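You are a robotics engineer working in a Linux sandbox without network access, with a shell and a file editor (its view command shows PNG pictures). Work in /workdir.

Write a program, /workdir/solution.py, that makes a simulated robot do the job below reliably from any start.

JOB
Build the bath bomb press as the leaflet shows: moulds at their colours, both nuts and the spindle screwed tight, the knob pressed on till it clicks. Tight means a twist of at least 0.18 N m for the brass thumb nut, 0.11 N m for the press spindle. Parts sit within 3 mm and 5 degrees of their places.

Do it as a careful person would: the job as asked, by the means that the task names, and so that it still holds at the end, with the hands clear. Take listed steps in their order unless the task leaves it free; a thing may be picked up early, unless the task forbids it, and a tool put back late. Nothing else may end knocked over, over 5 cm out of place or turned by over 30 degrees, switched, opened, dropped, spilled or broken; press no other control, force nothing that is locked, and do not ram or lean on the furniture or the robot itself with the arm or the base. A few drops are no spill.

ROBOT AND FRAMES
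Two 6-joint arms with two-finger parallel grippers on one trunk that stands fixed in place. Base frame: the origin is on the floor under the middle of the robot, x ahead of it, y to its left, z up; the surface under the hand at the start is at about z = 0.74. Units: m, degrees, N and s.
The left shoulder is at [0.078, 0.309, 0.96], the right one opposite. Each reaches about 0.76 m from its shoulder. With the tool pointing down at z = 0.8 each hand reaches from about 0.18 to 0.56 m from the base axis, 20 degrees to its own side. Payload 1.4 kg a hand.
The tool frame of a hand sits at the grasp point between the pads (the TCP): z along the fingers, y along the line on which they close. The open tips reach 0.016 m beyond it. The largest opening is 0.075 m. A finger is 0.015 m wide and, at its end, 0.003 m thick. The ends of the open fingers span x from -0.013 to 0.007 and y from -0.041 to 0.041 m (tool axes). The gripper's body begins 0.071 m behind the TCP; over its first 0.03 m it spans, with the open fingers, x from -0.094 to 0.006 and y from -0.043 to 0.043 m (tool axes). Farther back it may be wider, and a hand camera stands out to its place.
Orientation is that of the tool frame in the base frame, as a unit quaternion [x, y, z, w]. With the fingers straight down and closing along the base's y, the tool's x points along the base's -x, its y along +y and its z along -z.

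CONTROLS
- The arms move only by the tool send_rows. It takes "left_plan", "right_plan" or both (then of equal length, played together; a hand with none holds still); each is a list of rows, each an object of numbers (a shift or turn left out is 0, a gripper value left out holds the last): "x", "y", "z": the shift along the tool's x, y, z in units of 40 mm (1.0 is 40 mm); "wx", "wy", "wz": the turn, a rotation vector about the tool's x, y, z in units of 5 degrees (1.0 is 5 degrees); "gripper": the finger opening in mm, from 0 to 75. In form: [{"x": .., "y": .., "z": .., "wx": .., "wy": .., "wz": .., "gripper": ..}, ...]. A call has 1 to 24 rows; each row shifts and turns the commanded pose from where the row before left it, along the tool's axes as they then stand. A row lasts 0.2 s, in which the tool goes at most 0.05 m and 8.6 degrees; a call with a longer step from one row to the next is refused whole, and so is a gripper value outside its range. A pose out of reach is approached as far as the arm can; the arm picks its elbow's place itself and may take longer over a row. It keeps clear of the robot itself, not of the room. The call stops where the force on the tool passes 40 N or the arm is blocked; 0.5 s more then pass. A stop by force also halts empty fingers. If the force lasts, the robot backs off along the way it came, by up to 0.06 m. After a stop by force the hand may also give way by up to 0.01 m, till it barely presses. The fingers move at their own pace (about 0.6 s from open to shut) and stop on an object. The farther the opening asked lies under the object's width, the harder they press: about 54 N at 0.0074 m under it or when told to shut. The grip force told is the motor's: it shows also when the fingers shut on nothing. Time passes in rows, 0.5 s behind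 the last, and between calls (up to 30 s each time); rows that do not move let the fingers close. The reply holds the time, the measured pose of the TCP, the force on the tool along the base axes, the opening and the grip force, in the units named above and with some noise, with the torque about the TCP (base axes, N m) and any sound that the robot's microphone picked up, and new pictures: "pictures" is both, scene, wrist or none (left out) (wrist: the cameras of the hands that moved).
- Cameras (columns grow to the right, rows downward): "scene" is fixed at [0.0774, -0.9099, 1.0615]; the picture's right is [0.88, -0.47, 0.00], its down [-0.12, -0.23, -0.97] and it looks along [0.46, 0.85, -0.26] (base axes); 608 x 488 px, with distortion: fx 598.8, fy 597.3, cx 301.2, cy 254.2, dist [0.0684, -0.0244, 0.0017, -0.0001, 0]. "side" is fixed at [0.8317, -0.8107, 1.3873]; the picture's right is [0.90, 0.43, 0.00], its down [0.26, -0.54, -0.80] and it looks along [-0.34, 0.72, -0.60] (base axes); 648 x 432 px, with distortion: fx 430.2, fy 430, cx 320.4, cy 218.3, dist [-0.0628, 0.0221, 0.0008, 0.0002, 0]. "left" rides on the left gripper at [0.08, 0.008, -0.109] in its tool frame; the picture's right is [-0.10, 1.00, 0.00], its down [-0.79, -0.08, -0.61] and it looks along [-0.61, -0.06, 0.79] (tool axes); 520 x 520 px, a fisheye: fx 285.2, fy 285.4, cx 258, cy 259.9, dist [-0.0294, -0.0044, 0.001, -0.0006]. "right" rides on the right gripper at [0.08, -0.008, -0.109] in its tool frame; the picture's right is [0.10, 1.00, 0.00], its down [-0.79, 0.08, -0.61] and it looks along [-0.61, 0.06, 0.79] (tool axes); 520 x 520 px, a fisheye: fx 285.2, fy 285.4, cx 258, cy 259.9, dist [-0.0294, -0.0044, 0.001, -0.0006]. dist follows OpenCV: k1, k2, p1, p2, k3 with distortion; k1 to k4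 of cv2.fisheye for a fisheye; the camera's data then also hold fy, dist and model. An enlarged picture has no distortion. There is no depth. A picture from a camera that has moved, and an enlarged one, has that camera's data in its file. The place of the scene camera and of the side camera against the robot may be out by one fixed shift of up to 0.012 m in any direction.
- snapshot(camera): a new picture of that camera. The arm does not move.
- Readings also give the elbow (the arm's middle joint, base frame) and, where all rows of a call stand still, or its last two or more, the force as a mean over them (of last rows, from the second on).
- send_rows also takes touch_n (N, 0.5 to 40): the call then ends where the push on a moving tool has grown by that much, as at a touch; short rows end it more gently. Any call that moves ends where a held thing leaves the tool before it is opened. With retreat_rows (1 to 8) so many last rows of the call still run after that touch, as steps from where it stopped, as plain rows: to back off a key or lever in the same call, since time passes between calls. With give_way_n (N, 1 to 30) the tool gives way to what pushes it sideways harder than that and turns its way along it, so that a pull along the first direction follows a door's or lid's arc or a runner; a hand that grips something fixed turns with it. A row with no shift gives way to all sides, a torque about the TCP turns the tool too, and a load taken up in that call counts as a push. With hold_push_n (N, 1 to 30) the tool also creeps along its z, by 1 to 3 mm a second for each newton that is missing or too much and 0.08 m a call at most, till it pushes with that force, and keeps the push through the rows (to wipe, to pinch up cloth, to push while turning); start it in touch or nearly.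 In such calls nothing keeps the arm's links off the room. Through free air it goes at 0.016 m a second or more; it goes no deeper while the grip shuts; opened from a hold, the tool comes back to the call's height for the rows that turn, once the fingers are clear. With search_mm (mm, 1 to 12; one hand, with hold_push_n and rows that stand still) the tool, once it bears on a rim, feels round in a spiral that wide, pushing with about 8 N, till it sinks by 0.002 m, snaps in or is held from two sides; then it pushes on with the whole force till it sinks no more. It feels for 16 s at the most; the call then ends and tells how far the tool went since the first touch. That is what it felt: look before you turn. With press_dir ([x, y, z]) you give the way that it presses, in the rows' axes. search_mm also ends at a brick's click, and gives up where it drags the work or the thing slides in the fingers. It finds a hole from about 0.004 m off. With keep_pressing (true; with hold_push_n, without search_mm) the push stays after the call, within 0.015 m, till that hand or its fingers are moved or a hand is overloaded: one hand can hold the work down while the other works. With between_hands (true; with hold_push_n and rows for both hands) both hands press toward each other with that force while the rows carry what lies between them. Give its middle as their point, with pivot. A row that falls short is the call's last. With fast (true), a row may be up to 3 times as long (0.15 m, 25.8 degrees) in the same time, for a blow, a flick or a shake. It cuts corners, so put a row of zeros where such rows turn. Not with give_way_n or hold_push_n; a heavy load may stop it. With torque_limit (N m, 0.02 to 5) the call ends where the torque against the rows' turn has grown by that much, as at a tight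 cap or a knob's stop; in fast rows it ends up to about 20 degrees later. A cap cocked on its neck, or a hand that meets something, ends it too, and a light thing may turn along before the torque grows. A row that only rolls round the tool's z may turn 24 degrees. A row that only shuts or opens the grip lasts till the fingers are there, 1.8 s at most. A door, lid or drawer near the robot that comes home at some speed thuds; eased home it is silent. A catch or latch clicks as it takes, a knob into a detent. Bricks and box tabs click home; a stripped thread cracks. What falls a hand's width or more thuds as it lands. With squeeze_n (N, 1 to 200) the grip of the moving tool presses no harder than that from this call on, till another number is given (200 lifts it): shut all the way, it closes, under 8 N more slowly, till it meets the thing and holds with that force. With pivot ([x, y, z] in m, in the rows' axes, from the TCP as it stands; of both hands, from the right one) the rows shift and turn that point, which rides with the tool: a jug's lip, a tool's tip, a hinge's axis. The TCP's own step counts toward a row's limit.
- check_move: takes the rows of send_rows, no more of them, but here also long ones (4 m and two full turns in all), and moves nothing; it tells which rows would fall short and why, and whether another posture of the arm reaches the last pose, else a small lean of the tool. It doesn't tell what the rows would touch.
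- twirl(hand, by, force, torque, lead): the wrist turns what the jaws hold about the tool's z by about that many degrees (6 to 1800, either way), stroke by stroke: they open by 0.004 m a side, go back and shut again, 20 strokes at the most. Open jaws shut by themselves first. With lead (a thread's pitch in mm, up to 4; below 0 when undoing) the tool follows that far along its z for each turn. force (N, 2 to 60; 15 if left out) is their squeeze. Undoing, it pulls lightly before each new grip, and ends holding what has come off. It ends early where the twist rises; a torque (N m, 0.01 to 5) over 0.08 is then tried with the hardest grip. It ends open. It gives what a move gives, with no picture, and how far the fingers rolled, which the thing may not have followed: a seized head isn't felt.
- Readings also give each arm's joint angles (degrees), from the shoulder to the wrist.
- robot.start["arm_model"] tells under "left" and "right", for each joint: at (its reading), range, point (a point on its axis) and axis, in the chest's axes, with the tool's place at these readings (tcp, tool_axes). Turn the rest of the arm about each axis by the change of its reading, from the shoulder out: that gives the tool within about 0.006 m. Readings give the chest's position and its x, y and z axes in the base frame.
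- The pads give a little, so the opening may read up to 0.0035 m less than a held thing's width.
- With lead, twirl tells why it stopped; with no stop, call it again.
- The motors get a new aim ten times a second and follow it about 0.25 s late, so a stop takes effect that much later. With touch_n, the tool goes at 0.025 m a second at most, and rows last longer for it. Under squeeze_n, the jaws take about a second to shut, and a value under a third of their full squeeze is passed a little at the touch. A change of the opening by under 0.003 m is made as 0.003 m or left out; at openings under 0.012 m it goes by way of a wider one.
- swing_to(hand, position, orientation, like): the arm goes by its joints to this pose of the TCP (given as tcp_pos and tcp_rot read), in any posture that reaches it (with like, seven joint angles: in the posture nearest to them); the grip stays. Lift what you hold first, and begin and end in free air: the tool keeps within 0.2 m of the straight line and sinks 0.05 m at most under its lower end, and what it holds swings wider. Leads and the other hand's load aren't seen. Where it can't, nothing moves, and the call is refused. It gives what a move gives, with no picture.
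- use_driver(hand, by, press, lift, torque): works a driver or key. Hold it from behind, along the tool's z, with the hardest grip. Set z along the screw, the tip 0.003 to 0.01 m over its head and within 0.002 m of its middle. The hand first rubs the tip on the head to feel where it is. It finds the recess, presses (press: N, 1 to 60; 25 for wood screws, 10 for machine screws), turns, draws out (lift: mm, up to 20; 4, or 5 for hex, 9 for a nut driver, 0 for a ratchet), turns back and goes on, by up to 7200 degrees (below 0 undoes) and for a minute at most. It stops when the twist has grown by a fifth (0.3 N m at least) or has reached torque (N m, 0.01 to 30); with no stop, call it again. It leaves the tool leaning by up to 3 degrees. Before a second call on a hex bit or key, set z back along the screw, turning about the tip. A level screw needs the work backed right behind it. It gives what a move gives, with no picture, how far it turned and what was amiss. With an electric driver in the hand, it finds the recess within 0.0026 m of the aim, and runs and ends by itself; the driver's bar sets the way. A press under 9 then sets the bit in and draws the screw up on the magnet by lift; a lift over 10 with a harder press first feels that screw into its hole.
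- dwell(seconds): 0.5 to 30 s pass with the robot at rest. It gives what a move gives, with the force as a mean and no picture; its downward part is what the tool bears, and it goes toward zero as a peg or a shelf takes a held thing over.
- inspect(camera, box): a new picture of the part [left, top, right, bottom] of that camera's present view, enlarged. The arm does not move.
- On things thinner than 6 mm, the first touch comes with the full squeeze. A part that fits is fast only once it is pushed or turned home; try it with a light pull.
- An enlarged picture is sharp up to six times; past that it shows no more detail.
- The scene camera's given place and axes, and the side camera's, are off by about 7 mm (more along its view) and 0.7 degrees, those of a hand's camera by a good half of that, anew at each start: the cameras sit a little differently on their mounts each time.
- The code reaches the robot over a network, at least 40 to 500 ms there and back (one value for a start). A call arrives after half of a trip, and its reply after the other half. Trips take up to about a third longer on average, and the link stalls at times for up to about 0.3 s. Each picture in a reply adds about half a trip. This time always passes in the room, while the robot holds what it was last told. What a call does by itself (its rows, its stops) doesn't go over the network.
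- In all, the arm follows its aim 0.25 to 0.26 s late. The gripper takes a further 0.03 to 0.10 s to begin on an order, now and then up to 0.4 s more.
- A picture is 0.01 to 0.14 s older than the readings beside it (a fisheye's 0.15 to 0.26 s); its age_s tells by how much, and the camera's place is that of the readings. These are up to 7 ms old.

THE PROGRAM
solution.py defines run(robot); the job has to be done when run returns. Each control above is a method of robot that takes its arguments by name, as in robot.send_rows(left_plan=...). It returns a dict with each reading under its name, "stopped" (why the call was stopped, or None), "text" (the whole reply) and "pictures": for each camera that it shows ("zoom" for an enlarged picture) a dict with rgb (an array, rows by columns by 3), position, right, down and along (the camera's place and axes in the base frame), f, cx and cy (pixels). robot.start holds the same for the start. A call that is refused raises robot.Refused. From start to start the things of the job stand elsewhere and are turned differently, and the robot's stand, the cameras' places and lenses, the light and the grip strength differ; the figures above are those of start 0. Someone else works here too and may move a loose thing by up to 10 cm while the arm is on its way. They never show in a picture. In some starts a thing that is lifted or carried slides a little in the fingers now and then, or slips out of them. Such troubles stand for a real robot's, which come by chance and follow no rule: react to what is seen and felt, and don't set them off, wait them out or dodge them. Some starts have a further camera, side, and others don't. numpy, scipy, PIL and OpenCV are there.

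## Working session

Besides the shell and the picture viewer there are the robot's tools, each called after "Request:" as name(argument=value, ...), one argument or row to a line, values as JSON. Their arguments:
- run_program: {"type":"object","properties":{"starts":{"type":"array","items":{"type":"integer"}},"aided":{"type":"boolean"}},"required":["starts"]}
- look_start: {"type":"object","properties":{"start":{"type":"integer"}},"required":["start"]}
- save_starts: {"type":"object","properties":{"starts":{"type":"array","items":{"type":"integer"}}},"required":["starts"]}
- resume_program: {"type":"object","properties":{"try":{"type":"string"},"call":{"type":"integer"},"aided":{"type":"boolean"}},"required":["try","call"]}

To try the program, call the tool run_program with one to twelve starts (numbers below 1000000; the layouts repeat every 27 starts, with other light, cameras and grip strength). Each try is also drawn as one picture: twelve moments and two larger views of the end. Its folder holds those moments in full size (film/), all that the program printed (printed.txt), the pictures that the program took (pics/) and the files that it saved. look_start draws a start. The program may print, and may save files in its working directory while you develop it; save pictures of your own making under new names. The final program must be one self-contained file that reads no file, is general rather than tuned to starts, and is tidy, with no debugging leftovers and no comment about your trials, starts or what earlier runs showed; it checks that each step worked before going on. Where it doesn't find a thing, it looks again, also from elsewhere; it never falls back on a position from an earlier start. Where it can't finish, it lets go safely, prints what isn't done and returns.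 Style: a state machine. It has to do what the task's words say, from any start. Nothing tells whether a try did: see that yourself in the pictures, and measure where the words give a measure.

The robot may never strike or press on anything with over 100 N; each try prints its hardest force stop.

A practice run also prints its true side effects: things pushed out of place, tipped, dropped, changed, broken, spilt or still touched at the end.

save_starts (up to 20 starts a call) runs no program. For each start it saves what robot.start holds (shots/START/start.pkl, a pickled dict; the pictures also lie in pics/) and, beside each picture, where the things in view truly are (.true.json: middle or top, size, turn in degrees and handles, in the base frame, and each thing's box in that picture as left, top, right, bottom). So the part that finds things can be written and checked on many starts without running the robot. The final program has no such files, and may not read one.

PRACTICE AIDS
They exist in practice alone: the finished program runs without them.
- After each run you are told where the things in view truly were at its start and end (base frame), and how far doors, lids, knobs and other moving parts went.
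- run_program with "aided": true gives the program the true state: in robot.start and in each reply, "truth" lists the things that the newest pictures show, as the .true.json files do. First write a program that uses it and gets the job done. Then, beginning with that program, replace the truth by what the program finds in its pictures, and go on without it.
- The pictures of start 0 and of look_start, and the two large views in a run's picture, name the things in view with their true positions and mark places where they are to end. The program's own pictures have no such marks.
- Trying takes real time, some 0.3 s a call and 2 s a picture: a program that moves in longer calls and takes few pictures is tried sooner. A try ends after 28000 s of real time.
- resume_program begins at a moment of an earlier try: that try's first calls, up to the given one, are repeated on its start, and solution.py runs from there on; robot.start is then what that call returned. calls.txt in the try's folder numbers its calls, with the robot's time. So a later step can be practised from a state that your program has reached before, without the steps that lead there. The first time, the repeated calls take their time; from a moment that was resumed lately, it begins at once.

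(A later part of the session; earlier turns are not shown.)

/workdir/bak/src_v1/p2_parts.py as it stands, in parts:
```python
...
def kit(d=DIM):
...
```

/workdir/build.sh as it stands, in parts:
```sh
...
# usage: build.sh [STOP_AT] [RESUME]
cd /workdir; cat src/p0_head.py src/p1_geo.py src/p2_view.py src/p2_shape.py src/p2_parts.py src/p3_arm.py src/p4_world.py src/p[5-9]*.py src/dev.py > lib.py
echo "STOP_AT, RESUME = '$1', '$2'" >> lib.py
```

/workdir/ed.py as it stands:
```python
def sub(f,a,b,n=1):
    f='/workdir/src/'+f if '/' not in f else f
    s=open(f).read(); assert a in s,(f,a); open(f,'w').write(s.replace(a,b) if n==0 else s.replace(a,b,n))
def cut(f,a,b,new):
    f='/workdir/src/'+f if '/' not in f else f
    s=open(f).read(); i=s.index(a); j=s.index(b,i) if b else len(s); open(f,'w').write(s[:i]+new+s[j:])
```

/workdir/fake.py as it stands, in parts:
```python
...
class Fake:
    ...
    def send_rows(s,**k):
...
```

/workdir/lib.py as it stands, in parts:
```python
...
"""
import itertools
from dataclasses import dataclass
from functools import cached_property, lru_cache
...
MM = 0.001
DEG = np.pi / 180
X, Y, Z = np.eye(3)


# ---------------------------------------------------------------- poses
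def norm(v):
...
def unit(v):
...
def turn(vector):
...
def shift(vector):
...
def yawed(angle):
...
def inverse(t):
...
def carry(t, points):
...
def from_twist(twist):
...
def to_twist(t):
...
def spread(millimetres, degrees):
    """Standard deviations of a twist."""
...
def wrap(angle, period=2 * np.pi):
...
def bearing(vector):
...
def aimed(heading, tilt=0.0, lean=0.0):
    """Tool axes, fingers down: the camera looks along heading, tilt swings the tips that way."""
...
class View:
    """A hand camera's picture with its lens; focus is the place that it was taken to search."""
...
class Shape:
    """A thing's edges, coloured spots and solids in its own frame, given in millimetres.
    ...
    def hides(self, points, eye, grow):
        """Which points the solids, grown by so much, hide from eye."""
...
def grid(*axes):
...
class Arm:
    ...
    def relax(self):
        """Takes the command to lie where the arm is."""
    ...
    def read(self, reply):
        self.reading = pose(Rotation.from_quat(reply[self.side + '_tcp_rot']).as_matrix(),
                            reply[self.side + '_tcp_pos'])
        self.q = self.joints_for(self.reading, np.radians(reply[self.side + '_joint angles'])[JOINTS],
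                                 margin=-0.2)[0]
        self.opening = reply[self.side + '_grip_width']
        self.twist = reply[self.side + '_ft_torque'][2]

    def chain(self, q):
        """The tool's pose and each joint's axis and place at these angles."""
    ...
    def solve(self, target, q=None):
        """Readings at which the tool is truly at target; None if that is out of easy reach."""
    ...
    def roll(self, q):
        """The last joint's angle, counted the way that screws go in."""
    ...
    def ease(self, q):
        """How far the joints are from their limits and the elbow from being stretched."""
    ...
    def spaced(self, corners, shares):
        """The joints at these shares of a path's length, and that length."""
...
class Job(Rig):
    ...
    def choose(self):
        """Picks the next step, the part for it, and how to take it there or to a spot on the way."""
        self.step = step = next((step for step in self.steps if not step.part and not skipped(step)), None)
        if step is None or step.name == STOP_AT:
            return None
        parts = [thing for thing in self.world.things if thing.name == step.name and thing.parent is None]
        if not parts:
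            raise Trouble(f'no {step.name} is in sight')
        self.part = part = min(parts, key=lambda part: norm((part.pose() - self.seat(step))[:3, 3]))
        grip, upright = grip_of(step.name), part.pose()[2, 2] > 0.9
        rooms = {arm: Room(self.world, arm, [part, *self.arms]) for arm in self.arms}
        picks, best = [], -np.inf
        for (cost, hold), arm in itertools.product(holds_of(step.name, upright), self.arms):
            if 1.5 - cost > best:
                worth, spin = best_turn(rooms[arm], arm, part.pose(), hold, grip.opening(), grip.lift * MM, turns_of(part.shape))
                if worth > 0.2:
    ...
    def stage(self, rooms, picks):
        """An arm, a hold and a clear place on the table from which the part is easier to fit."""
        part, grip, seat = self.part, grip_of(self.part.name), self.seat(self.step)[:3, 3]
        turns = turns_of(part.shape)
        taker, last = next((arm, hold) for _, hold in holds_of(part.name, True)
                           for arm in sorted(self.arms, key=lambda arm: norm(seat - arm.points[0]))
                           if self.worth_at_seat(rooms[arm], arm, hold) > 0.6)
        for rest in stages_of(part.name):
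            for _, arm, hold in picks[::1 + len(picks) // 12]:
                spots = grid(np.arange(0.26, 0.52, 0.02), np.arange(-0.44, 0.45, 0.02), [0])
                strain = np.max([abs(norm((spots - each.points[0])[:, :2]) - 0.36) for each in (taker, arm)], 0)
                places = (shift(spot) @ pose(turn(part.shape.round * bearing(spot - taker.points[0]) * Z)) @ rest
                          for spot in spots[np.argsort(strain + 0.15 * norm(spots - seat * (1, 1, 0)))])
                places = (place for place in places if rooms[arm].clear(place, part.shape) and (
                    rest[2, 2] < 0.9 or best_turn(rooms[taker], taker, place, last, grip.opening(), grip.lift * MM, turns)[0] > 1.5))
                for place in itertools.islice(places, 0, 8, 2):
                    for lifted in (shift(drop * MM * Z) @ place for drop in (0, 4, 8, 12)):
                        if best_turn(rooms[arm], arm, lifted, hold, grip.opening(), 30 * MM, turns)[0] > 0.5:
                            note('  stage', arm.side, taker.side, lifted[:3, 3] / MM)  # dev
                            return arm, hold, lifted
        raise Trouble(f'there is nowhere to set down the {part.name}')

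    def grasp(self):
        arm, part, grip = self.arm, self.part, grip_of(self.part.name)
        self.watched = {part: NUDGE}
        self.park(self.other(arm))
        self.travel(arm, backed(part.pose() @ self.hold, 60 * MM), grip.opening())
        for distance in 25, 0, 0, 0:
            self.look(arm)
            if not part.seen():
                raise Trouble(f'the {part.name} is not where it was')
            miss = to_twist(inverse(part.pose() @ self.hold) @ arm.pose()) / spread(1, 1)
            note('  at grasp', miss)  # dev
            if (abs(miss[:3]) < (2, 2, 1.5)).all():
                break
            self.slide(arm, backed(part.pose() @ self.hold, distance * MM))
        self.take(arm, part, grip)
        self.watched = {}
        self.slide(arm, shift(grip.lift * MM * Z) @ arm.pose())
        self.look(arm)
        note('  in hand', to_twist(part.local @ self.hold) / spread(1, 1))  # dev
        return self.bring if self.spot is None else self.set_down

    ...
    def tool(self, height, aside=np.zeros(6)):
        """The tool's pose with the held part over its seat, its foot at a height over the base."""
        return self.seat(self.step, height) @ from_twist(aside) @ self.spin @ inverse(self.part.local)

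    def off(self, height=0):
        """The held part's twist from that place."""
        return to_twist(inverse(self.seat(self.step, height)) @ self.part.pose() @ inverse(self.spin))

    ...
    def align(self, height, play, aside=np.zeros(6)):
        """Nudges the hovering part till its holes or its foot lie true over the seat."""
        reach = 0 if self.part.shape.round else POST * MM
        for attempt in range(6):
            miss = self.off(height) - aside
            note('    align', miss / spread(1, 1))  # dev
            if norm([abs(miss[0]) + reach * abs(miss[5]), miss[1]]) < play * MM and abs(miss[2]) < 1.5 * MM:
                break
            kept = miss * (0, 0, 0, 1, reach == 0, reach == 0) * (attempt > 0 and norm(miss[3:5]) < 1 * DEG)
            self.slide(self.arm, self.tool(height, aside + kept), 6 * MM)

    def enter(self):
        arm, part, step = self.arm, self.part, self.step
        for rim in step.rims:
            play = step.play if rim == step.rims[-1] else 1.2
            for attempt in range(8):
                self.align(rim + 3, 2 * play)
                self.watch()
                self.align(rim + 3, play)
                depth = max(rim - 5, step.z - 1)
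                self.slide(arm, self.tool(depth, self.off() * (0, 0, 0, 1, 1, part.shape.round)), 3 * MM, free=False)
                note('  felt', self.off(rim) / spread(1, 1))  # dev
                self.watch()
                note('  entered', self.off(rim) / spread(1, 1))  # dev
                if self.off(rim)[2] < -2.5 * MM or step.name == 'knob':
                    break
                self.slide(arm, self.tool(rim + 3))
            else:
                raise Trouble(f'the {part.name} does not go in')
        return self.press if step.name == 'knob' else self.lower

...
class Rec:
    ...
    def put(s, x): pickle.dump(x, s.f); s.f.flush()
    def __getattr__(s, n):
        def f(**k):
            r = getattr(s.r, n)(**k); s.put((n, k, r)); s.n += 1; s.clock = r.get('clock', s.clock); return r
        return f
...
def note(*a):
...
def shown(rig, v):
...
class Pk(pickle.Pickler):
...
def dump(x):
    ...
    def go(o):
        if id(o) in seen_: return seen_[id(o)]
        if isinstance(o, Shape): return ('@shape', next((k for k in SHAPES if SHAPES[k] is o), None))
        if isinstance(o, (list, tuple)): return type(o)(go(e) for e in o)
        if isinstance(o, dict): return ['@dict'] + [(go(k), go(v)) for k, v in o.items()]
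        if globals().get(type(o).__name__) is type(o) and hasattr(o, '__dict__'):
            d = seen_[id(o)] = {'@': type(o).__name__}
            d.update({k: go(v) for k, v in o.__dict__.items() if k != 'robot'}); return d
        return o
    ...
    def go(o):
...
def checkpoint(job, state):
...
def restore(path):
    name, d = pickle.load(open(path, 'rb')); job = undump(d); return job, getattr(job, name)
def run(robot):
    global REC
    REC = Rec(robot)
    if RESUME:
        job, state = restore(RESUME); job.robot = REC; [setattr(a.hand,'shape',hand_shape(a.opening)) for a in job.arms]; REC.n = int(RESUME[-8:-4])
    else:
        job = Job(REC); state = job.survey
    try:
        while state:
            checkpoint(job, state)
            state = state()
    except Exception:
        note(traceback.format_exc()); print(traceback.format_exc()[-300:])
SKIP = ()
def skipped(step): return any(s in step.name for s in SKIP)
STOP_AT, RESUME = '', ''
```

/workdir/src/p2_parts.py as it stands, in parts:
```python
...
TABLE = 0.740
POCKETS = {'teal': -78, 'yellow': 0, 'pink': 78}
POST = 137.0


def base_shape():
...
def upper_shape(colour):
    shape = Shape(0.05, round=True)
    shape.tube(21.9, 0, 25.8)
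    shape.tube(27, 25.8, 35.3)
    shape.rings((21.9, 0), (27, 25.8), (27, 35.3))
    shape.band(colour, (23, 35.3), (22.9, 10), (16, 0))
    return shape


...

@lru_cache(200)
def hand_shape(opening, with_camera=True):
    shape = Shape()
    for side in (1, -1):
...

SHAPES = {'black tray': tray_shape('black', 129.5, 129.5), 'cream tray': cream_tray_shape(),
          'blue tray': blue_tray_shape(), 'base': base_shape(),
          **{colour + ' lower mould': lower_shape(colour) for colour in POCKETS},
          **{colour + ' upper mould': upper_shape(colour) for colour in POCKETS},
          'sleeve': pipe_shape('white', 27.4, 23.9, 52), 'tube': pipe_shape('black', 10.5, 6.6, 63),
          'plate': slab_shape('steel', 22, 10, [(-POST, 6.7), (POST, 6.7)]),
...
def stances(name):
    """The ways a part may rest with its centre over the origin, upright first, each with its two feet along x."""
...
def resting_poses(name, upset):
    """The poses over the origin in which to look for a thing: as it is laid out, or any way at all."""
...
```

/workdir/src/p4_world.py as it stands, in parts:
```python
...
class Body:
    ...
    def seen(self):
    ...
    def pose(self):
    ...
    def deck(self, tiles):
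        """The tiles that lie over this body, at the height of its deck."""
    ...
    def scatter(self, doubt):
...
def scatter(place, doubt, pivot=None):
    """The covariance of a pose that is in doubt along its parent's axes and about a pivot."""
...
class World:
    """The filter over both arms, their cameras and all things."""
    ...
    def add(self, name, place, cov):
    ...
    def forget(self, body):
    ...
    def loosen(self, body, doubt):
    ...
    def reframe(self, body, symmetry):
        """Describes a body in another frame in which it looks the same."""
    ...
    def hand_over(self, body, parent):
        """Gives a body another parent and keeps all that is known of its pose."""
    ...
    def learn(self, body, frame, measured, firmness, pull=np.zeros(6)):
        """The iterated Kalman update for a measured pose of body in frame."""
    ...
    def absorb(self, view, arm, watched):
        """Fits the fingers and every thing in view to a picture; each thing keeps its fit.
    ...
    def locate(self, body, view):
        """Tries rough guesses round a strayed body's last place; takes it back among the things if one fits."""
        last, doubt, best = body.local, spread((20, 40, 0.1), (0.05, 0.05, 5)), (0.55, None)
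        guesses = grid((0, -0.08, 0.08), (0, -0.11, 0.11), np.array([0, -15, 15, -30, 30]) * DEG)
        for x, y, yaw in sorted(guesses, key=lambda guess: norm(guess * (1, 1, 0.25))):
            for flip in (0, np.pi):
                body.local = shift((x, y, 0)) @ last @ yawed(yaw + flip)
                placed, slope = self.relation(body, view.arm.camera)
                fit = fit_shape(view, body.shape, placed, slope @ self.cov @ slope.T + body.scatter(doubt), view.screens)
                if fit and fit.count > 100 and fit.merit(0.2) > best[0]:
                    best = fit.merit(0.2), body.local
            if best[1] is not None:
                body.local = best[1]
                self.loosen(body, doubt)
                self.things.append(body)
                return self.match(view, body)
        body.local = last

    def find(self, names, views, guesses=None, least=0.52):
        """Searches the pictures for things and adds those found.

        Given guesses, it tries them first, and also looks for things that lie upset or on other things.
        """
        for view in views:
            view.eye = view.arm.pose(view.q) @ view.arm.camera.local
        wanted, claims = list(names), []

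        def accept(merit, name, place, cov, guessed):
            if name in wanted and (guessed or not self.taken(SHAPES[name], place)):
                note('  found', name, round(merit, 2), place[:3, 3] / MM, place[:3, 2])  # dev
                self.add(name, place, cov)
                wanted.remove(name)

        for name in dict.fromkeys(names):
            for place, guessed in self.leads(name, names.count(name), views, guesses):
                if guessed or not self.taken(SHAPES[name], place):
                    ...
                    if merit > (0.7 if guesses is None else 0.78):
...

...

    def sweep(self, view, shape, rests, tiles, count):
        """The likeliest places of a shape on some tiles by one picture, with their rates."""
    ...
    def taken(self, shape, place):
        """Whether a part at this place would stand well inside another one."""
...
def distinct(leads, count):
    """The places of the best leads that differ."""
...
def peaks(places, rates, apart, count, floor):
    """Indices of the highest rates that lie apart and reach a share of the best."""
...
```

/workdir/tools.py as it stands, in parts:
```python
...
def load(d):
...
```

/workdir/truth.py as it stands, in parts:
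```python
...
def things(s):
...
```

```bash
cd /workdir; grep -E "entered|felt|seated| left " runs/019_start0/notes.txt runs/018_start0/notes.txt | cut -c1-130 | tail -14
cat > src/p5_plan.py <<'E'


# ---------------------------------------------------------------- planning

FAR = 30 * MM
APPROACH = 50 * MM
TIPS = 15.5 * MM
# Where the pads may take a round part: their height on it, how far ahead of the TCP, and its width there.
GRIPS = {'lower': [(21, 5.5, 43.8), (2.5, 10.5, 54)], 'upper': [(30.5, 10.5, 54), (9, 5.5, 43.8)],
         'sleeve': [(41, 4.5, 54.8)], 'tube': [(56.5, 9, 21)], 'nut': [(10.5, 11.5, 29)],
         'spindle': [(46, 9.5, 28)], 'knob': [(17, 9.5, 55)]}


class Trouble(Exception):
    """Something has not gone as planned."""


class Room:
    """What a hand must keep clear of: the table, and the things and hands that are not left out."""

    def __init__(self, world, *left_out):
        placed = [(thing.pose(), thing.shape) for thing in world.things
                  if thing not in left_out and thing.parent not in set(left_out) & set(world.arms)]
        placed += [(arm.pose(), hand_shape(arm.opening)) for arm in world.arms if arm not in left_out]
        clouds = [carry(place, shape.cloud) for place, shape in placed]
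        self.solids = [(inverse(place), shape) for place, shape in placed]
        self.cloud = np.vstack([np.zeros((0, 3)), *clouds])
        self.low = np.reshape([cloud.min(0) for cloud in clouds], (-1, 3)) - FAR
        self.high = np.reshape([cloud.max(0) for cloud in clouds], (-1, 3)) + FAR

    def gaps(self, place, shape, floor=TABLE):
        """Points on or near a shape at this place, and how much room there is at each."""
        own = carry(place, shape.cloud)
        gaps = np.minimum(own[:, 2] - floor, FAR)
        for k in np.flatnonzero(((own.max(0) > self.low) & (own.min(0) < self.high)).all(1)):
            near = ((own > self.low[k]) & (own < self.high[k])).all(1)
            local, other = self.solids[k]
            gaps[near] = np.minimum(gaps[near], other.gap(carry(local, own[near])))
        others = self.cloud[((self.cloud > own.min(0) - FAR) & (self.cloud < own.max(0) + FAR)).all(1)]
        return np.vstack([own, others]), np.append(gaps, shape.gap(carry(inverse(place), others)))

    def clear(self, place, shape):
        """Whether a part at this place would lie on the bare table, well away from all else."""
        return self.gaps(shift(-5 * MM * Z) @ place, shape, floor=-1)[1].min() > 25 * MM

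    def headway(self, place, shape):
        """How far to lift a part, so that it comes free though the arm sags."""
        rises = (rise for rise in np.arange(15, 135, 5) * MM if self.gaps(shift(rise * Z) @ place, shape)[1].min() > 6 * MM)
        return next(rises, 15 * MM) + 30 * MM * shape.mass

    def margin(self, tool, hand):
        """The hand's room, as a multiple of how far each part of it may stray."""
        points, gaps = self.gaps(tool, hand)
        return (gaps / straying(points - tool[:3, 3])).min()

    def gap(self, arm, q, opening):
        """The least room round the hand and its load."""
        tool = arm.pose(q)
        movers = [(tool, hand_shape(opening))] + ([(tool @ arm.held.local, arm.held.shape)] if arm.held else [])
        return min(self.gaps(*mover)[1].min() for mover in movers)


def straying(levers):
    return 2.5 * MM + 0.05 * np.minimum(norm(levers), 0.12)


def backed(tool, distance):
    return tool @ shift(-distance * Z)


def outward(arm, place):
    """The heading from an arm's shoulder to a place, in that place's frame."""
    return bearing(place[:3, :3].T @ (place[:3, 3] - arm.points[0]))


def drawn_in(arm, tool, q):
    """The joints for a pose that is drawn toward the shoulder as far as needed; q if none will do."""
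    inward = unit((arm.points[0] - tool[:3, 3]) * (1, 1, 0))
    tries = (arm.solve(shift(pull * inward) @ tool, q) for pull in np.arange(0, 0.25, 0.01))
    return next((found for found in tries if found is not None), q)


def raised(arm, q, height):
    tool = arm.pose(q)
    return q if tool[2, 3] >= height else drawn_in(arm, shift((height - tool[2, 3]) * Z) @ tool, q)


def route(room, arm, goal, opening):
    """The corners of a way to the goal: as low as leaves enough room."""
    ends = np.array([room.gap(arm, q, opening) - 2 * MM for q in (arm.q, goal)])
    best = -np.inf, None
    for height in (0, 0.82, 0.86, 0.9, 0.94, 0.97, 1.0, 1.04):
        corners, spare = [arm.q, raised(arm, arm.q, height), raised(arm, goal, height), goal], 0
        for leg, (a, b) in enumerate(itertools.pairwise(corners)):
            length = arm.spaced([a, b], np.zeros(1))[1]
            for share in np.linspace(0, 1, 2 + int(length / (20 * MM)))[1:-1]:
                need = (ends[0], min(ends + 0.3 * length * np.array([share, 1 - share])) if not height else FAR, ends[1])
                spare = min(spare, room.gap(arm, a + share * (b - a), opening) - min(need[leg], 22 * MM))
        if spare > best[0] + 2 * MM:
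            best = spare, corners[1:]
        if spare == 0:
            break
    note('  route', arm.side, round(arm.pose(best[1][0])[2, 3], 3), round(best[0] / MM, 1))  # dev
    return best[1]


def vantages(world, arm, point, nearest):
    """Tool poses that give a hand's camera a free view of a point from above, each from a new side."""
    room, camera, choices, eyes = Room(world, arm), arm.camera.local, [], []
    screens = [(local, shape) for local, shape in room.solids if shape.gap(carry(local, point[None]))[0] > 3 * MM]
    for distance, heading, tilt, across, down in itertools.product(
            nearest + np.array([0, 0.04, 0.09, 0.15]), range(-90, 91, 30), (-15, 0, 15, 30), (-0.5, 0, 0.5), (-0.7, -0.3)):
        axes = aimed(outward(arm, shift(point)) + heading * DEG, tilt * DEG)
        ray = axes @ camera[:3, :3] @ unit(np.array([across, down, 1]))
        cost = distance + 0.2 * (1 + ray[2]) + 0.02 * norm([across, down]) + 1e-4 * abs(heading)
        choices.append((cost, point - distance * ray, axes))
    for _, eye, axes in sorted(choices, key=FIRST):
        tool = pose(axes, eye - axes @ camera[:3, 3])
        q = None if any(norm(eye - other) < 0.4 * nearest for other in eyes) else arm.solve(tool)
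        if q is not None and arm.ease(q) > 4 * DEG and room.gap(arm, q, 75 * MM) > 25 * MM and not any(
                shape.hides(carry(local, point[None]), carry(local, eye), 2 * MM)[0] for local, shape in screens):
            eyes.append(eye)
            yield tool


@dataclass(eq=False)
class Hold:
    """A way to hold a part: the tool's pose in the part's frame, and the part's width between the pads."""
    tool: np.ndarray
    width: float
    cost: float = 0.0

    def opening(self):
        return min(self.width + 12 * MM, 75 * MM)


def gripping(height, ahead, tilt):
    return shift(height * MM * Z) @ pose(aimed(0, tilt * DEG)) @ shift(-ahead * MM * Z)


def round_holds(name):
    shape, most = SHAPES[name], 90 if SHAPES[name].reversible else 180
    for rank, (height, ahead, width) in enumerate(next(GRIPS[word] for word in name.split() if word in GRIPS)):
        hand = hand_shape((width + 3) * MM)
        for tilt, short in itertools.product(range(most, -most - 1, -5), (0, 3)):
            tool = gripping(height, ahead + short, tilt)
            if min(shape.gap(carry(tool, hand.cloud)).min(), hand.gap(carry(inverse(tool), shape.cloud)).min()) > 0:
                yield Hold(tool, width * MM, 0.01 * abs(tilt) + 0.1 * short + 0.3 * rank)


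def slab_holds(name):
    """Holds across a slab's middle, by its width or by its thickness; bite is how far the tips pass its edge."""
    shape = SHAPES[name]
    wide, _, thick = np.ptp(shape.cloud, axis=0)
    for side, width, height in (0, wide, thick), (90, thick, wide):
        depth = min(height / 2, 7 * MM)
        frame = shift(shape.middle) @ pose(turn(side * DEG * Y)) @ shift((height / 2 - depth) * Z)
        for tilt, lean, bite in itertools.product(range(-30, 21, 10), range(-40, 41, 5), (13, 9, 7, 5)):
            edge = width / 2 * abs(np.sin(lean * DEG)) - depth * np.cos(lean * DEG)
            yield Hold(frame @ pose(aimed(-90 * DEG, tilt * DEG, lean * DEG)) @ shift((edge + bite * MM - TIPS) * Z), width,
                       0.01 * abs(tilt + 8) + 0.02 * abs(lean) + 0.2 * abs(9 - bite) + 0.005 * side)


@lru_cache
def holds_of(name):
    """The ways to hold a part, cheapest first."""
    return sorted((round_holds if SHAPES[name].round else slab_holds)(name), key=lambda hold: hold.cost)


def flips_of(shape):
    return [pose(), shift(shape.middle) @ pose(turn(np.pi * Y)) @ shift(-shape.middle)][:1 + shape.reversible]


def turns_of(shape, place):
    """The turns of a part about its axis that make no odds to it; a round part's first one leaves its y level."""
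    if shape.round:
        return [yawed(bearing(place[2]) + angle * DEG) for angle in range(0, 360, 15)]
    return [pose(), yawed(np.pi)]


def best_turn(room, arm, place, hold, rise, turns, roll=0.0, insist=0.07, least=0.2):
    """The turn of a hold about a part's axis that leaves most room to come, and to go straight up by rise.

    Gives its worth and the turn, which is None if none is worth least. It prefers the wrist near roll.
    """
    hand, choices, best = hand_shape(hold.opening()), [], (-np.inf, -1.0, None)
    for spin in turns:
        tool = place @ spin @ hold.tool
        if tool[2, 2] < -0.3 and carry(tool, hand.cloud)[:, 2].min() > TABLE + 3 * MM * least:
            column, q, worth = [tool, backed(tool, APPROACH), shift(rise * Z) @ tool], None, 2.5
            for each in column:
                q = arm.solve(each, q)
                if q is None:
                    break
                worth = min(worth, (arm.ease(q) / DEG - 3) / 4)
            else:
                choices.append((insist * abs(arm.roll(q) - roll), worth, column, spin))
    for penalty, worth, column, spin in sorted(choices, key=lambda choice: choice[0] - choice[1]):
        for each in column:
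            if worth > max(least, best[0] + penalty):
                worth = min(worth, room.margin(each, hand))
        if worth > max(least, best[0] + penalty):
            best = worth - penalty, worth, spin
    return best[1:]


def releases(name, hold, fall=12 * MM):
    """For each firm stance the best way to let a part go into it, if need be tipped or from a small height.

    Gives the cost, and the part's pose over the origin as it is let go and at rest.
    """
    shape, hand = SHAPES[name], hand_shape(hold.opening()).cloud
    level = yawed(np.pi / 2 - bearing(hold.tool[:, 1])) if shape.round else pose()
    for rest, feet in stances(name):
        tippings, ways = np.arctan2(feet, carry(rest, shape.centre)[2]), []
        for side, share, spin in itertools.product((0, 1), (0, 0.25, 0.5, 0.75), (level, yawed(np.pi) @ level)):
            tipped = shift(feet[side] * X) @ pose(turn(share * tippings[side] * Y)) @ shift(-feet[side] * X) @ rest @ spin
            tool = tipped @ hold.tool
            drop = max((0.8 * straying(hand) - carry(tool, hand)[:, 2]).max(), 0)
            if drop < fall and tool[2, 2] < -0.3 and abs(tippings).min() > 9 * DEG:
                ways.append((2 * (1 - rest[2, 2]) + share + 0.1 * drop / MM, shift(drop * Z) @ tipped, rest @ spin))
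        if ways:
            yield min(ways, key=FIRST)


@dataclass
class Pick:
    """A hand and its hold on a part, which is first flipped and then spun."""
    worth: float
    arm: Arm
    hold: Hold
    flip: np.ndarray = None
    spin: np.ndarray = None


class Planner:
    """Works out which hand should take a part, how, and whether by way of a spot on the table."""

    def __init__(self, world, part, seat, rise):
        self.arms, self.part, self.shape, self.seat, self.rise = world.arms, part, part.shape, seat, rise
        self.room = Room(world, part, *world.arms)
        self.at_seat = lru_cache(None)(self.worth_at_seat)

    def worth_at_seat(self, arm, hold):
        """A nut is held from straight above and needs room for a whole stroke."""
        if abs(hold.tool[2, 1]) > 0.05 or self.part.name == 'nut' and hold.tool[2, 2] > -0.999:
            return -1
        needs = [turns_of(self.shape, self.seat)]
        if self.part.name == 'nut':
            needs = [[yawed(outward(arm, self.seat) + angle * DEG)] for angle in (-90, 0, 90)]
        return min(best_turn(self.room, arm, self.seat, hold, self.rise, turns)[0] for turns in needs)

    def picks(self, place, rise, **wishes):
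        for hold, arm, flip in itertools.product(holds_of(self.part.name), self.arms, flips_of(self.shape)):
            worth, spin = best_turn(self.room, arm, place @ flip, hold, rise, turns_of(self.shape, place @ flip), **wishes)
            if spin is not None:
                yield Pick(min(worth, 1.5) - hold.cost, arm, hold, flip, spin)

    def plan(self, **wishes):
        """The best pick, and whether it serves to put the part straight on its seat."""
        place, picks, best = self.part.pose(), [], (-np.inf, None)
        for pick in self.picks(place, self.room.headway(place, self.shape), **wishes):
            if 1.5 - pick.hold.cost < best[0] + 0.01:
                break
            picks.append(pick)
            there = self.at_seat(pick.arm, pick.hold)
            if there > 0.6:
                best = max(best, (min(pick.worth, there - pick.hold.cost), pick), key=FIRST)
        if not picks:
            raise Trouble(f'the {self.part.name} is out of reach')
        return (best[1], True) if best[1] else (self.staging(picks)[0], False)

    @cached_property
    def free_spots(self):
        spots = grid(np.arange(0.26, 0.56, 0.02), np.arange(-0.5, 0.43, 0.02), [TABLE])
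        return spots[[self.room.clear(shift(spot), self.shape) for spot in spots]]

    def spots(self, giver):
        """Some free spots within easy reach of this hand and of one that can fit the part."""
        spots = self.free_spots
        strains = {arm: abs(norm((spots - arm.points[0])[:, :2]) - 0.36) for arm in self.arms}
        takers = [arm for arm in self.arms if any(self.at_seat(arm, hold) > 0.6 for hold in holds_of(self.part.name)[:4])]
        costs = np.maximum(strains[giver], np.min([strains[arm] for arm in takers or self.arms], 0))
        costs += 0.15 * norm(spots - self.seat[:3, 3])
        return spots[peaks(spots, 1 / (0.1 + costs), 50 * MM, 6, 0)] if len(spots) else spots

    def handy(self, place):
        """Whether a part could be taken from this pose to its seat, or to a more upright stance."""
        return any(self.at_seat(pick.arm, pick.hold) > 0.6
                   or any(rest[2, 2] > place[2, 2] + 0.3 for _, _, rest in releases(self.part.name, pick.hold))
                   for pick in self.picks(place, 20 * MM, least=0.8))

    def staging(self, picks):
        """The pick by which to set the part down where it is handier, with its poses as it is let go and at rest."""
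        yaws = [yawed(angle * DEG) for angle in range(0, 360, 30 if self.shape.round else 180)]
        for fussy, fall in (True, 12 * MM), (False, 60 * MM):
            options = [(cost - pick.worth, pick, tipped, rest)
                       for pick in picks for cost, tipped, rest in releases(self.part.name, pick.hold, fall)]
            for _, pick, tipped, rest in sorted(options, key=FIRST)[:40]:
                for spot in self.spots(pick.arm):
                    frames = [(best_turn(self.room, pick.arm, shift(spot) @ yaw @ tipped, pick.hold, 30 * MM, [pose()]),
                               abs(wrap(outward(pick.arm, shift(spot) @ yaw @ tipped @ pick.hold.tool) - np.pi)), shift(spot) @ yaw)
                              for yaw in yaws]
                    frames = sorted(((0.1 * askew - worth, frame) for (worth, _), askew, frame in frames if worth > 0.5), key=FIRST)
                    for _, frame in frames[:1 if rest[2, 2] > 0.99 else 4]:
                        if not fussy or self.handy(frame @ rest):
                            return pick, frame @ tipped, frame @ rest
        raise Trouble(f'there is nowhere to set down the {self.part.name}')
E
cat > src/p6_rig.py <<'E'


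# ---------------------------------------------------------------- moving and looking

# How far things may shift unseen: in the fingers, on the table, and as they are let go.
SLIP = spread((2, 0.3, 3), (1, 5, 1))
NUDGE = spread((4, 4, 0.3), (0.3, 0.3, 2))
SETTLE = spread((3, 3, 2), 3)


class Rig:
    """The robot, and what it has learnt of itself and of the things."""

    def __init__(self, robot):
        self.robot, self.world = robot, World(robot.start)
        self.left, self.right = self.arms = self.world.arms
        self.watched, self.heard = {}, ''

    def other(self, arm):
        return self.right if arm is self.left else self.left

    def nearest(self, point):
        return min(self.arms, key=lambda arm: norm(point - arm.points[0]))

    def call(self, control, **arguments):
        try:
            reply = getattr(self.robot, control)(**arguments)
        except self.robot.Refused as refusal:
            raise Trouble(str(refusal)) from refusal
        self.heard += str(reply.get('heard') or '')
        for arm in self.arms:
            if arm.side + '_tcp_pos' in reply:
                arm.read(reply)
        return reply

    def send(self, plans, **options):
        """Sends rows for one or both arms; gives why they were stopped, if they were."""
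        for first in range(0, max(map(len, plans.values())), 24):
            rows = {arm.side + '_plan': plan[first:first + 24] for arm, plan in plans.items()}
            stopped = self.call('send_rows', **rows, **options)['stopped']
            if stopped:
                note('  stopped:', stopped)  # dev
                for arm in plans:
                    arm.relax()
                return stopped
        return None

    def glide(self, ways, pace, opening=None, free=True, **options):
        """Takes arms through joint angles, starting and ending gently, at up to pace metres a row.

        Where an arm ends in free air, its next move is reckoned from where it has got to.
        Gives whether a torque limit ended the move.
        """
        length = max(arm.spaced([arm.goal, *way], np.zeros(1))[1] for arm, way in ways.items())
        ramp = min(1 + pace / (12 * MM), 2 if options.get('fast') else 5)
        for count in itertools.count(1):
            speeds = np.minimum(np.minimum(np.arange(count) + 1, count - np.arange(count)) / ramp, 1)
            if speeds.sum() * pace >= length:
                break
        shares, first = speeds.cumsum() / speeds.sum(), [] if opening is None else [{'gripper': opening / MM}]
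        plans = {arm: first + arm.rows(arm.spaced([arm.goal, *way], shares)[0]) + [{}] for arm, way in ways.items()}
        stopped = self.send(plans, **options)
        if any(arm.held and arm.empty() for arm in ways):
            raise Trouble('a part has slipped out of the fingers')
        if stopped and not ('torque_limit' in options and 'torque' in stopped):
            raise Trouble(stopped)
        for arm in ways if free else ():
            if norm((arm.pose() - arm.pose(arm.goal))[:3, 3]) > 30 * MM:
                self.ease_off(arm)
                raise Trouble(f'the {arm.side} hand is held up')
            arm.goal = arm.q
        return bool(stopped)

    def ease_off(self, arm):
        """Takes the command back to where the arm is, so that it no longer pushes."""
        self.glide({arm: [arm.q]}, 8 * MM, free=False)

    def joints(self, arm, tool, near):
        q = arm.solve(tool, near)
        q = arm.solve(tool) if q is None else q
        if q is None:
            raise Trouble('a pose is out of reach')
        return q

    def travel(self, arm, tool, opening=None):
        """Takes a hand to a pose, over whatever is in the way."""
        way = route(Room(self.world, arm), arm, self.joints(arm, tool, arm.q), max(arm.opening, opening or 0))
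        self.glide({arm: way}, 42 * MM, opening)

    def line(self, arm, tool):
        """The joints that take the tool straight to a pose."""
        start, way = arm.pose(arm.goal), [arm.goal]
        move = to_twist(inverse(start) @ tool)
        for share in np.linspace(0, 1, 2 + int(norm(move[:3]) / (10 * MM)))[1:]:
            way.append(self.joints(arm, start @ from_twist(share * move), way[-1]))
        return way[1:]

    def slide(self, arm, tool, pace=10 * MM, free=True):
        self.glide({arm: self.line(arm, tool)}, pace, free=free)

    def rise(self, arm, height):
        way = [arm.q]
        for step in np.linspace(0, height, 2 + int(height / (10 * MM)))[1:]:
            way.append(raised(arm, way[-1], arm.pose()[2, 3] + step))
        self.glide({arm: way}, 12 * MM)

    def grip(self, arms, opening):
        self.send({arm: [{'gripper': opening / MM}] for arm in arms}, squeeze_n=200)

    def look(self, arm):
        view = View(self.call('snapshot', camera=arm.side)['pictures'][arm.side])
        self.world.absorb(view, arm, self.watched | {each.held: SLIP for each in self.arms if each.held})
        shown(self, view)  # dev
        return view

    def take(self, arm, part, width):
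        """Shuts the fingers on a part, which they centre and square up."""
        self.grip([arm], 0)
        note('  took', part.name, round(arm.opening / MM, 1))  # dev
        if abs(arm.opening - width) > 6.5 * MM or arm.empty():
            raise Trouble(f'the fingers missed the {part.name}')
        arm.held = part
        self.world.hand_over(part, arm)
        flat = width < 20 * MM
        axes = np.array([Z] if part.shape.round else [X, Y] if flat else [Y])
        points = part.shape.middle + 15 * MM * np.vstack([axes, -axes])
        self.world.loosen(part, spread((0.5, 3, 0.5), (30 if flat else 3, 1, 0 if part.shape.round else 3)))
        for _ in range(2):
            across = np.tile(part.local[1, :3], (len(points), 1))
            slope = np.hstack([across, np.cross(points, across)]) / (0.2 * MM)
            self.world.learn(part, arm, part.local, slope.T @ slope, -slope.T @ carry(part.local, points)[:, 1] / (0.2 * MM))

    def disown(self, arm, onto):
        """Takes the part in the fingers to be borne by something else from now on."""
        if arm.held:
            self.world.hand_over(arm.held, onto)
            self.world.loosen(arm.held, spread((1, 1, 2), (1.5, 1.5, 0.5)))
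            arm.held = None

    def let_go(self, arm, onto):
        """Opens the fingers and draws them off the part."""
        self.disown(arm, onto)
        self.grip([arm], min(arm.opening + 12 * MM, 75 * MM))
        self.glide({arm: [drawn_in(arm, backed(arm.pose(), distance * MM), arm.q) for distance in (10, 20, 32)]}, 14 * MM)
E
cat > src/p7_job.py <<'E'


# ---------------------------------------------------------------- the job

WORK_PLACE = np.array([0.30, 0.0, TABLE + 19 * MM])
# Where the hands look from and where they rest: x, y, z, heading and tilt.
LOOKOUTS = {'left': [(0.36, 0.22, 0.96, -40, 15), (0.42, 0.12, 0.95, -30, 15), (0.44, 0.08, 0.94, -75, 8),
                     (0.48, 0.19, 0.94, 0, 15), (0.49, 0.33, 0.94, 0, 15), (0.49, 0.31, 0.93, 45, 12)],
            'right': [(0.42, -0.13, 0.95, 10, 15), (0.44, -0.22, 0.94, 60, 5), (0.48, -0.34, 0.94, 0, 15),
                      (0.46, -0.50, 0.94, -10, 15), (0.49, -0.46, 0.93, -50, 12), (0.55, -0.46, 0.93, 0, 25)]}
REST = {'left': (0.29, 0.42, 0.97, 0, 0), 'right': (0.29, -0.42, 0.97, 0, 0)}
PATIENCE = 10


def lookout(x, y, z, heading, tilt):
    return pose(aimed(heading * DEG, tilt * DEG), (x, y, z))


@dataclass(eq=False)
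class Step:
    """A part to fit, in millimetres: its seat on the base and the heights at which its foot meets a rim.

    It has so much play at the last rim, is centred on the part of another step, and is lowered
    to so far short of its seat. part is set once the step is done.
    """
    name: str
    tray: str = 'cream tray'
    y: float = 0.0
    z: float = 0.0
    rims: tuple = ()
    play: float = 0.8
    on: 'Step' = None
    short: float = 0.0
    torque: float = 0.0
    part: Body = None
    stagings: int = 0
    troubles: int = 0

    def fastens(self):
        return self.torque > 0 or self.name == 'knob'


def leaflet():
    lowers = [Step(colour + ' lower mould', 'black tray', y, -5, (0,), 1) for colour, y in POCKETS.items()]
    sleeves = [Step('sleeve', 'black tray', lower.y, 0, (25,), 1, lower) for lower in lowers]
    uppers = [Step(colour + ' upper mould', 'black tray', sleeve.y, 26.2, (52,), 1, sleeve)
              for colour, sleeve in zip(POCKETS, sleeves)]
    tubes = [Step('tube', y=y, rims=(120, 97)) for y in (-POST, POST)]
    plate, bar = Step('plate', 'blue tray', z=63, rims=(120, 97), short=5), Step('bar', 'blue tray', z=96.2, rims=(120,))
    nuts = [Step('nut', y=y, z=110.2, rims=(120,), short=6, torque=0.18) for y in (-POST, POST)]
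    spindle = Step('spindle', z=75.2, rims=(110.2,), play=1, on=bar, short=11, torque=0.11)
    knob = Step('knob', z=126.2, rims=(136.2,), on=spindle)
    return [Step('base', 'blue tray'), *lowers, *sleeves, *uppers, *tubes, plate, bar, *nuts, spindle, knob]


class Job(Rig):
    """The state machine: each state is a method that returns the next one, or raises Trouble."""

    def __init__(self, robot):
        super().__init__(robot)
        self.steps = leaflet()
        self.base = self.world.add('base', shift(WORK_PLACE + (0.17, -0.08, 0)), np.zeros((6, 6)))
        self.world.things.remove(self.base)
        self.step, self.arm = self.steps[0], self.right
        self.part = self.hold = self.spin = None
        self.direct, self.eyes, self.idle = False, [], []
        self.last_seen, self.unfound = {}, set()

    # ---- finding the things

    def missing(self):
        names = [step.name for step in self.steps]
        for thing in self.world.things:
            if thing.name in names:
                names.remove(thing.name)
        return names

    def known(self, name):
        return [thing for thing in self.world.things if thing.name == name]

    def guesses(self, name):
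        """Poses in which a missing part may well be."""
        places = [self.last_seen[name]] if name in self.last_seen else []
        if name == 'spindle':
            places += [tray.pose() @ shift(SPINDLE_STAND * MM) for tray in self.known('cream tray')]
        if name == self.step.name:
            places += [self.seat(height) for height in {self.step.z, self.step.z + self.step.short, *self.step.rims}]
        return places

    def lose(self, body):
        note('  lost', body.name, body.pose()[:3, 3] / MM)  # dev
        self.last_seen[body.name] = body.pose()
        self.unfound.discard(body.name)
        if body is self.base:
            self.world.things.remove(body)
            self.steps[0].part = None
        else:
            self.world.forget(body)
            self.part = None

    def park(self, arm):
        if norm((arm.pose() - lookout(*REST[arm.side]))[:3, 3]) > 30 * MM:
            self.travel(arm, lookout(*REST[arm.side]))

    def survey(self):
        """Looks over the table with both hands and finds the kit."""
        views = []
        for places in zip(*(LOOKOUTS[arm.side] for arm in self.arms)):
            self.glide({arm: [drawn_in(arm, lookout(*place), arm.q)] for arm, place in zip(self.arms, places)}, 42 * MM)
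            for arm in self.right, self.left:
                views.append(self.look(arm))
                if not self.known('base'):
                    self.world.locate(self.base, views[-1])
        trays = list(dict.fromkeys(step.tray for step in self.steps))
        self.world.find([name for name in self.missing() if name not in ('base', 'spindle')] + trays, views)
        self.world.find(['spindle'], views, self.guesses('spindle'))
        note('missing', self.missing())  # dev
        return self.choose

    def search(self):
        """Looks for a missing thing at one spot after another, outward from where it should be."""
        name = next(name for name in self.missing() if name not in self.unfound)
        tray = next(step.tray for step in self.steps if step.name == name)
        likely = [self.last_seen.get(name), *(each.pose() for each in self.known(tray)), self.base.pose()]
        first = next(place for place in likely if place is not None)[:3, 3] * (1, 1, 0) + WORK_PLACE[2] * Z
        spots = grid((0.29, 0.47, 0.65), np.arange(-0.63, 0.46, 0.18), [WORK_PLACE[2]])
        count, self.watched = len(self.world.things), {}
        for spot in [first, *sorted(spots, key=lambda spot: norm(spot - first))]:
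            arm, views = self.nearest(spot), []
            self.park(self.other(arm))
            for tool in itertools.islice(vantages(self.world, arm, spot, 0.17 + 0.7 * SHAPES[name].radius), 2):
                self.travel(arm, tool, None if arm.held else 75 * MM)
                views.append(self.look(arm))
                views[-1].focus = spot
                if not self.known('base'):
                    self.world.locate(self.base, views[-1])
            if name != 'base':
                self.world.find([name], views, self.guesses(name), upset=True)
            if len(self.world.things) > count:
                return self.choose
        self.unfound.add(name)
        return self.choose

    # ---- deciding what to do

    def choose(self):
        """Turns to the first step that is not done, and to the part for it."""
        if set(self.missing()) - self.unfound:
            return self.search
        if self.arm.held:
            return self.set_down
        self.step = step = next((step for step in self.steps if not step.part and not skipped(step)), None)
        if step is None or step.name == STOP_AT:
            return self.finish
        parts = [part for part in self.known(step.name) if all(part is not other.part for other in self.steps)]
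        if not parts:
            step.troubles += PATIENCE // 3
            self.unfound.discard(step.name)
            raise Trouble(f'no {step.name} is in sight')
        if step.name == 'base':
            return self.check_base
        self.part = min(parts, key=lambda part: norm((part.pose() - self.seat())[:3, 3]))
        if step.fastens() and self.sits(step.rims[0] - step.z + 2, 12):
            self.world.hand_over(self.part, self.base)
            self.arm = self.nearest(self.seat()[:3, 3])
            return self.regrip
        return self.tick_off if self.sits() else self.plan

    def seat(self, height=None):
        """Where the step's part is to sit, or to hover with its foot at a height over the base."""
        step = self.step
        place = np.array([0, step.y, step.z if height is None else height]) * MM
        if step.on:
            below = step.on.part.local
            place[:2] = (below[:3, 3] + below[:3, 2] * (step.rims[0] * MM - below[2, 3]) / below[2, 2])[:2]
        return self.base.pose() @ shift(place)

    def sits(self, above=2.7, degrees=4.5):
        """Whether the part is upright on its seat, or at most so many millimetres above it."""
        shape = self.part.shape
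        place = max((inverse(self.seat()) @ self.part.pose() @ flip for flip in flips_of(shape)), key=lambda place: place[2, 2])
        ends = np.outer((1, -1), (not shape.round) * POST * MM * Y)
        offs = (carry(place, ends * np.sign(place[1, 1])) - ends) / MM
        note('  sits', *offs[:2 - shape.round], round(np.degrees(np.arccos(min(place[2, 2], 1))), 1))  # dev
        return (norm(offs[:, :2]).max() < 4 and -6 < offs[:, 2].min() and offs[:, 2].max() < above
                and place[2, 2] > np.cos(degrees * DEG))

    def planner(self):
        step = self.step
        return Planner(self.world, self.part, self.seat(step.z + step.short), (step.rims[0] - step.z + 15) * MM)

    def plan(self):
        """Settles how to take the part; after trouble it comes at it from another side."""
        wishes = {'roll': wrap(1.3 * self.step.troubles, 3.5), 'insist': 0.6} if self.step.troubles else {}
        pick, self.direct = self.planner().plan(**wishes)
        self.step.stagings += not self.direct
        if self.step.stagings > PATIENCE:
            return self.finish
        self.world.reframe(self.part, pick.flip)
        self.arm, self.hold = pick.arm, Hold(pick.spin @ pick.hold.tool, pick.hold.width)
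        note('  plan', pick.arm.side, self.direct, round(pick.worth, 2), round(pick.hold.cost, 2), pick.hold.tool[2, :3], self.part.pose()[:3, 3] / MM, self.part.pose()[:3, 2])  # dev
        return self.grasp

    def tick_off(self):
        self.world.hand_over(self.part, self.base)
        self.step.part, self.part = self.part, None
        return self.choose

    # ---- the base

    def check_base(self):
        place = self.base.pose()
        near = norm((place[:3, 3] - WORK_PLACE)[:2]) < 25 * MM and abs(place[1, 0]) < np.sin(8 * DEG)
        note('  base', place[:3, 3] / MM, bearing(place[:, 0]) / DEG)  # dev
        if near or self.step.stagings > 3 or any(step.part for step in self.steps if step.name == 'plate'):
            self.step.part = self.base
            return self.choose
        return self.grasp_base

    def base_goal(self):
        return shift(WORK_PLACE) @ yawed(np.pi * (self.base.pose()[1, 1] < 0))

    def post_hold(self, arm):
        """How a hand should hold the post on its side, in the base's frame."""
        side, goal = np.sign(arm.points[0, 1]), self.base_goal()
        post, room, choices = pose(goal[:3, :3]) @ shift(side * POST * MM * Y), Room(self.world, *self.arms), []
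        for tilt, heading in itertools.product(range(0, 41, 10), range(-90, 31, 15)):
            hold = Hold(post @ yawed(side * heading * DEG) @ gripping(84, 6, tilt), 28 * MM)
            worths = [best_turn(room, arm, place, hold, 45 * MM, [pose()])[0] for place in (self.base.pose(), goal)]
            choices.append((min(worths) - 0.02 * tilt - 0.004 * abs(heading), hold.tool))
        note('  post', arm.side, round(max(choices, key=FIRST)[0], 2))  # dev
        return max(choices, key=FIRST)[1]

    def grasp_base(self):
        """Each hand takes one post."""
        self.watched, self.part = {self.base: NUDGE}, self.base
        holds = {arm: self.post_hold(arm) for arm in self.arms}
        for arm in sorted(self.arms, key=lambda arm: norm((arm.pose() - self.base.pose() @ holds[arm])[:3, 3])):
            self.travel(arm, backed(self.base.pose() @ holds[arm], APPROACH + 10 * MM), 40 * MM)
            self.look(arm)
            if not self.base.seen():
                raise Trouble('the base is not where it was')
        for _ in range(2):
            self.glide({arm: self.line(arm, self.base.pose() @ holds[arm]) for arm in self.arms}, 12 * MM)
            for arm in self.arms:
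                self.look(arm)
        self.grip(self.arms, 0)
        if any(abs(arm.opening - 12 * MM) > 5 * MM for arm in self.arms):
            raise Trouble('the fingers missed a post')
        return self.move_base

    def move_base(self):
        """Both hands lift the base and set it down where both can work on it, or wherever one of them loses it."""
        start, goal, lift = self.base.pose(), self.base_goal(), shift(35 * MM * Z)
        holds = {arm: inverse(start) @ arm.pose() for arm in self.arms}
        self.step.stagings += 1
        try:
            for place in start, shift((start - goal)[1, 3] * Y) @ goal, goal:
                self.glide({arm: self.line(arm, lift @ place @ holds[arm]) for arm in self.arms}, 15 * MM, free=False)
        except Trouble:
            arm = max(self.arms, key=lambda arm: arm.opening)
            place = arm.pose() @ inverse(holds[arm])
            goal = shift((*place[:2, 3], WORK_PLACE[2])) @ yawed(bearing(place[:, 0]))
        self.base.local = goal
        self.world.loosen(self.base, spread((5, 5, 0.3), (0.1, 0.1, 2)))
        with contextlib.suppress(Trouble):
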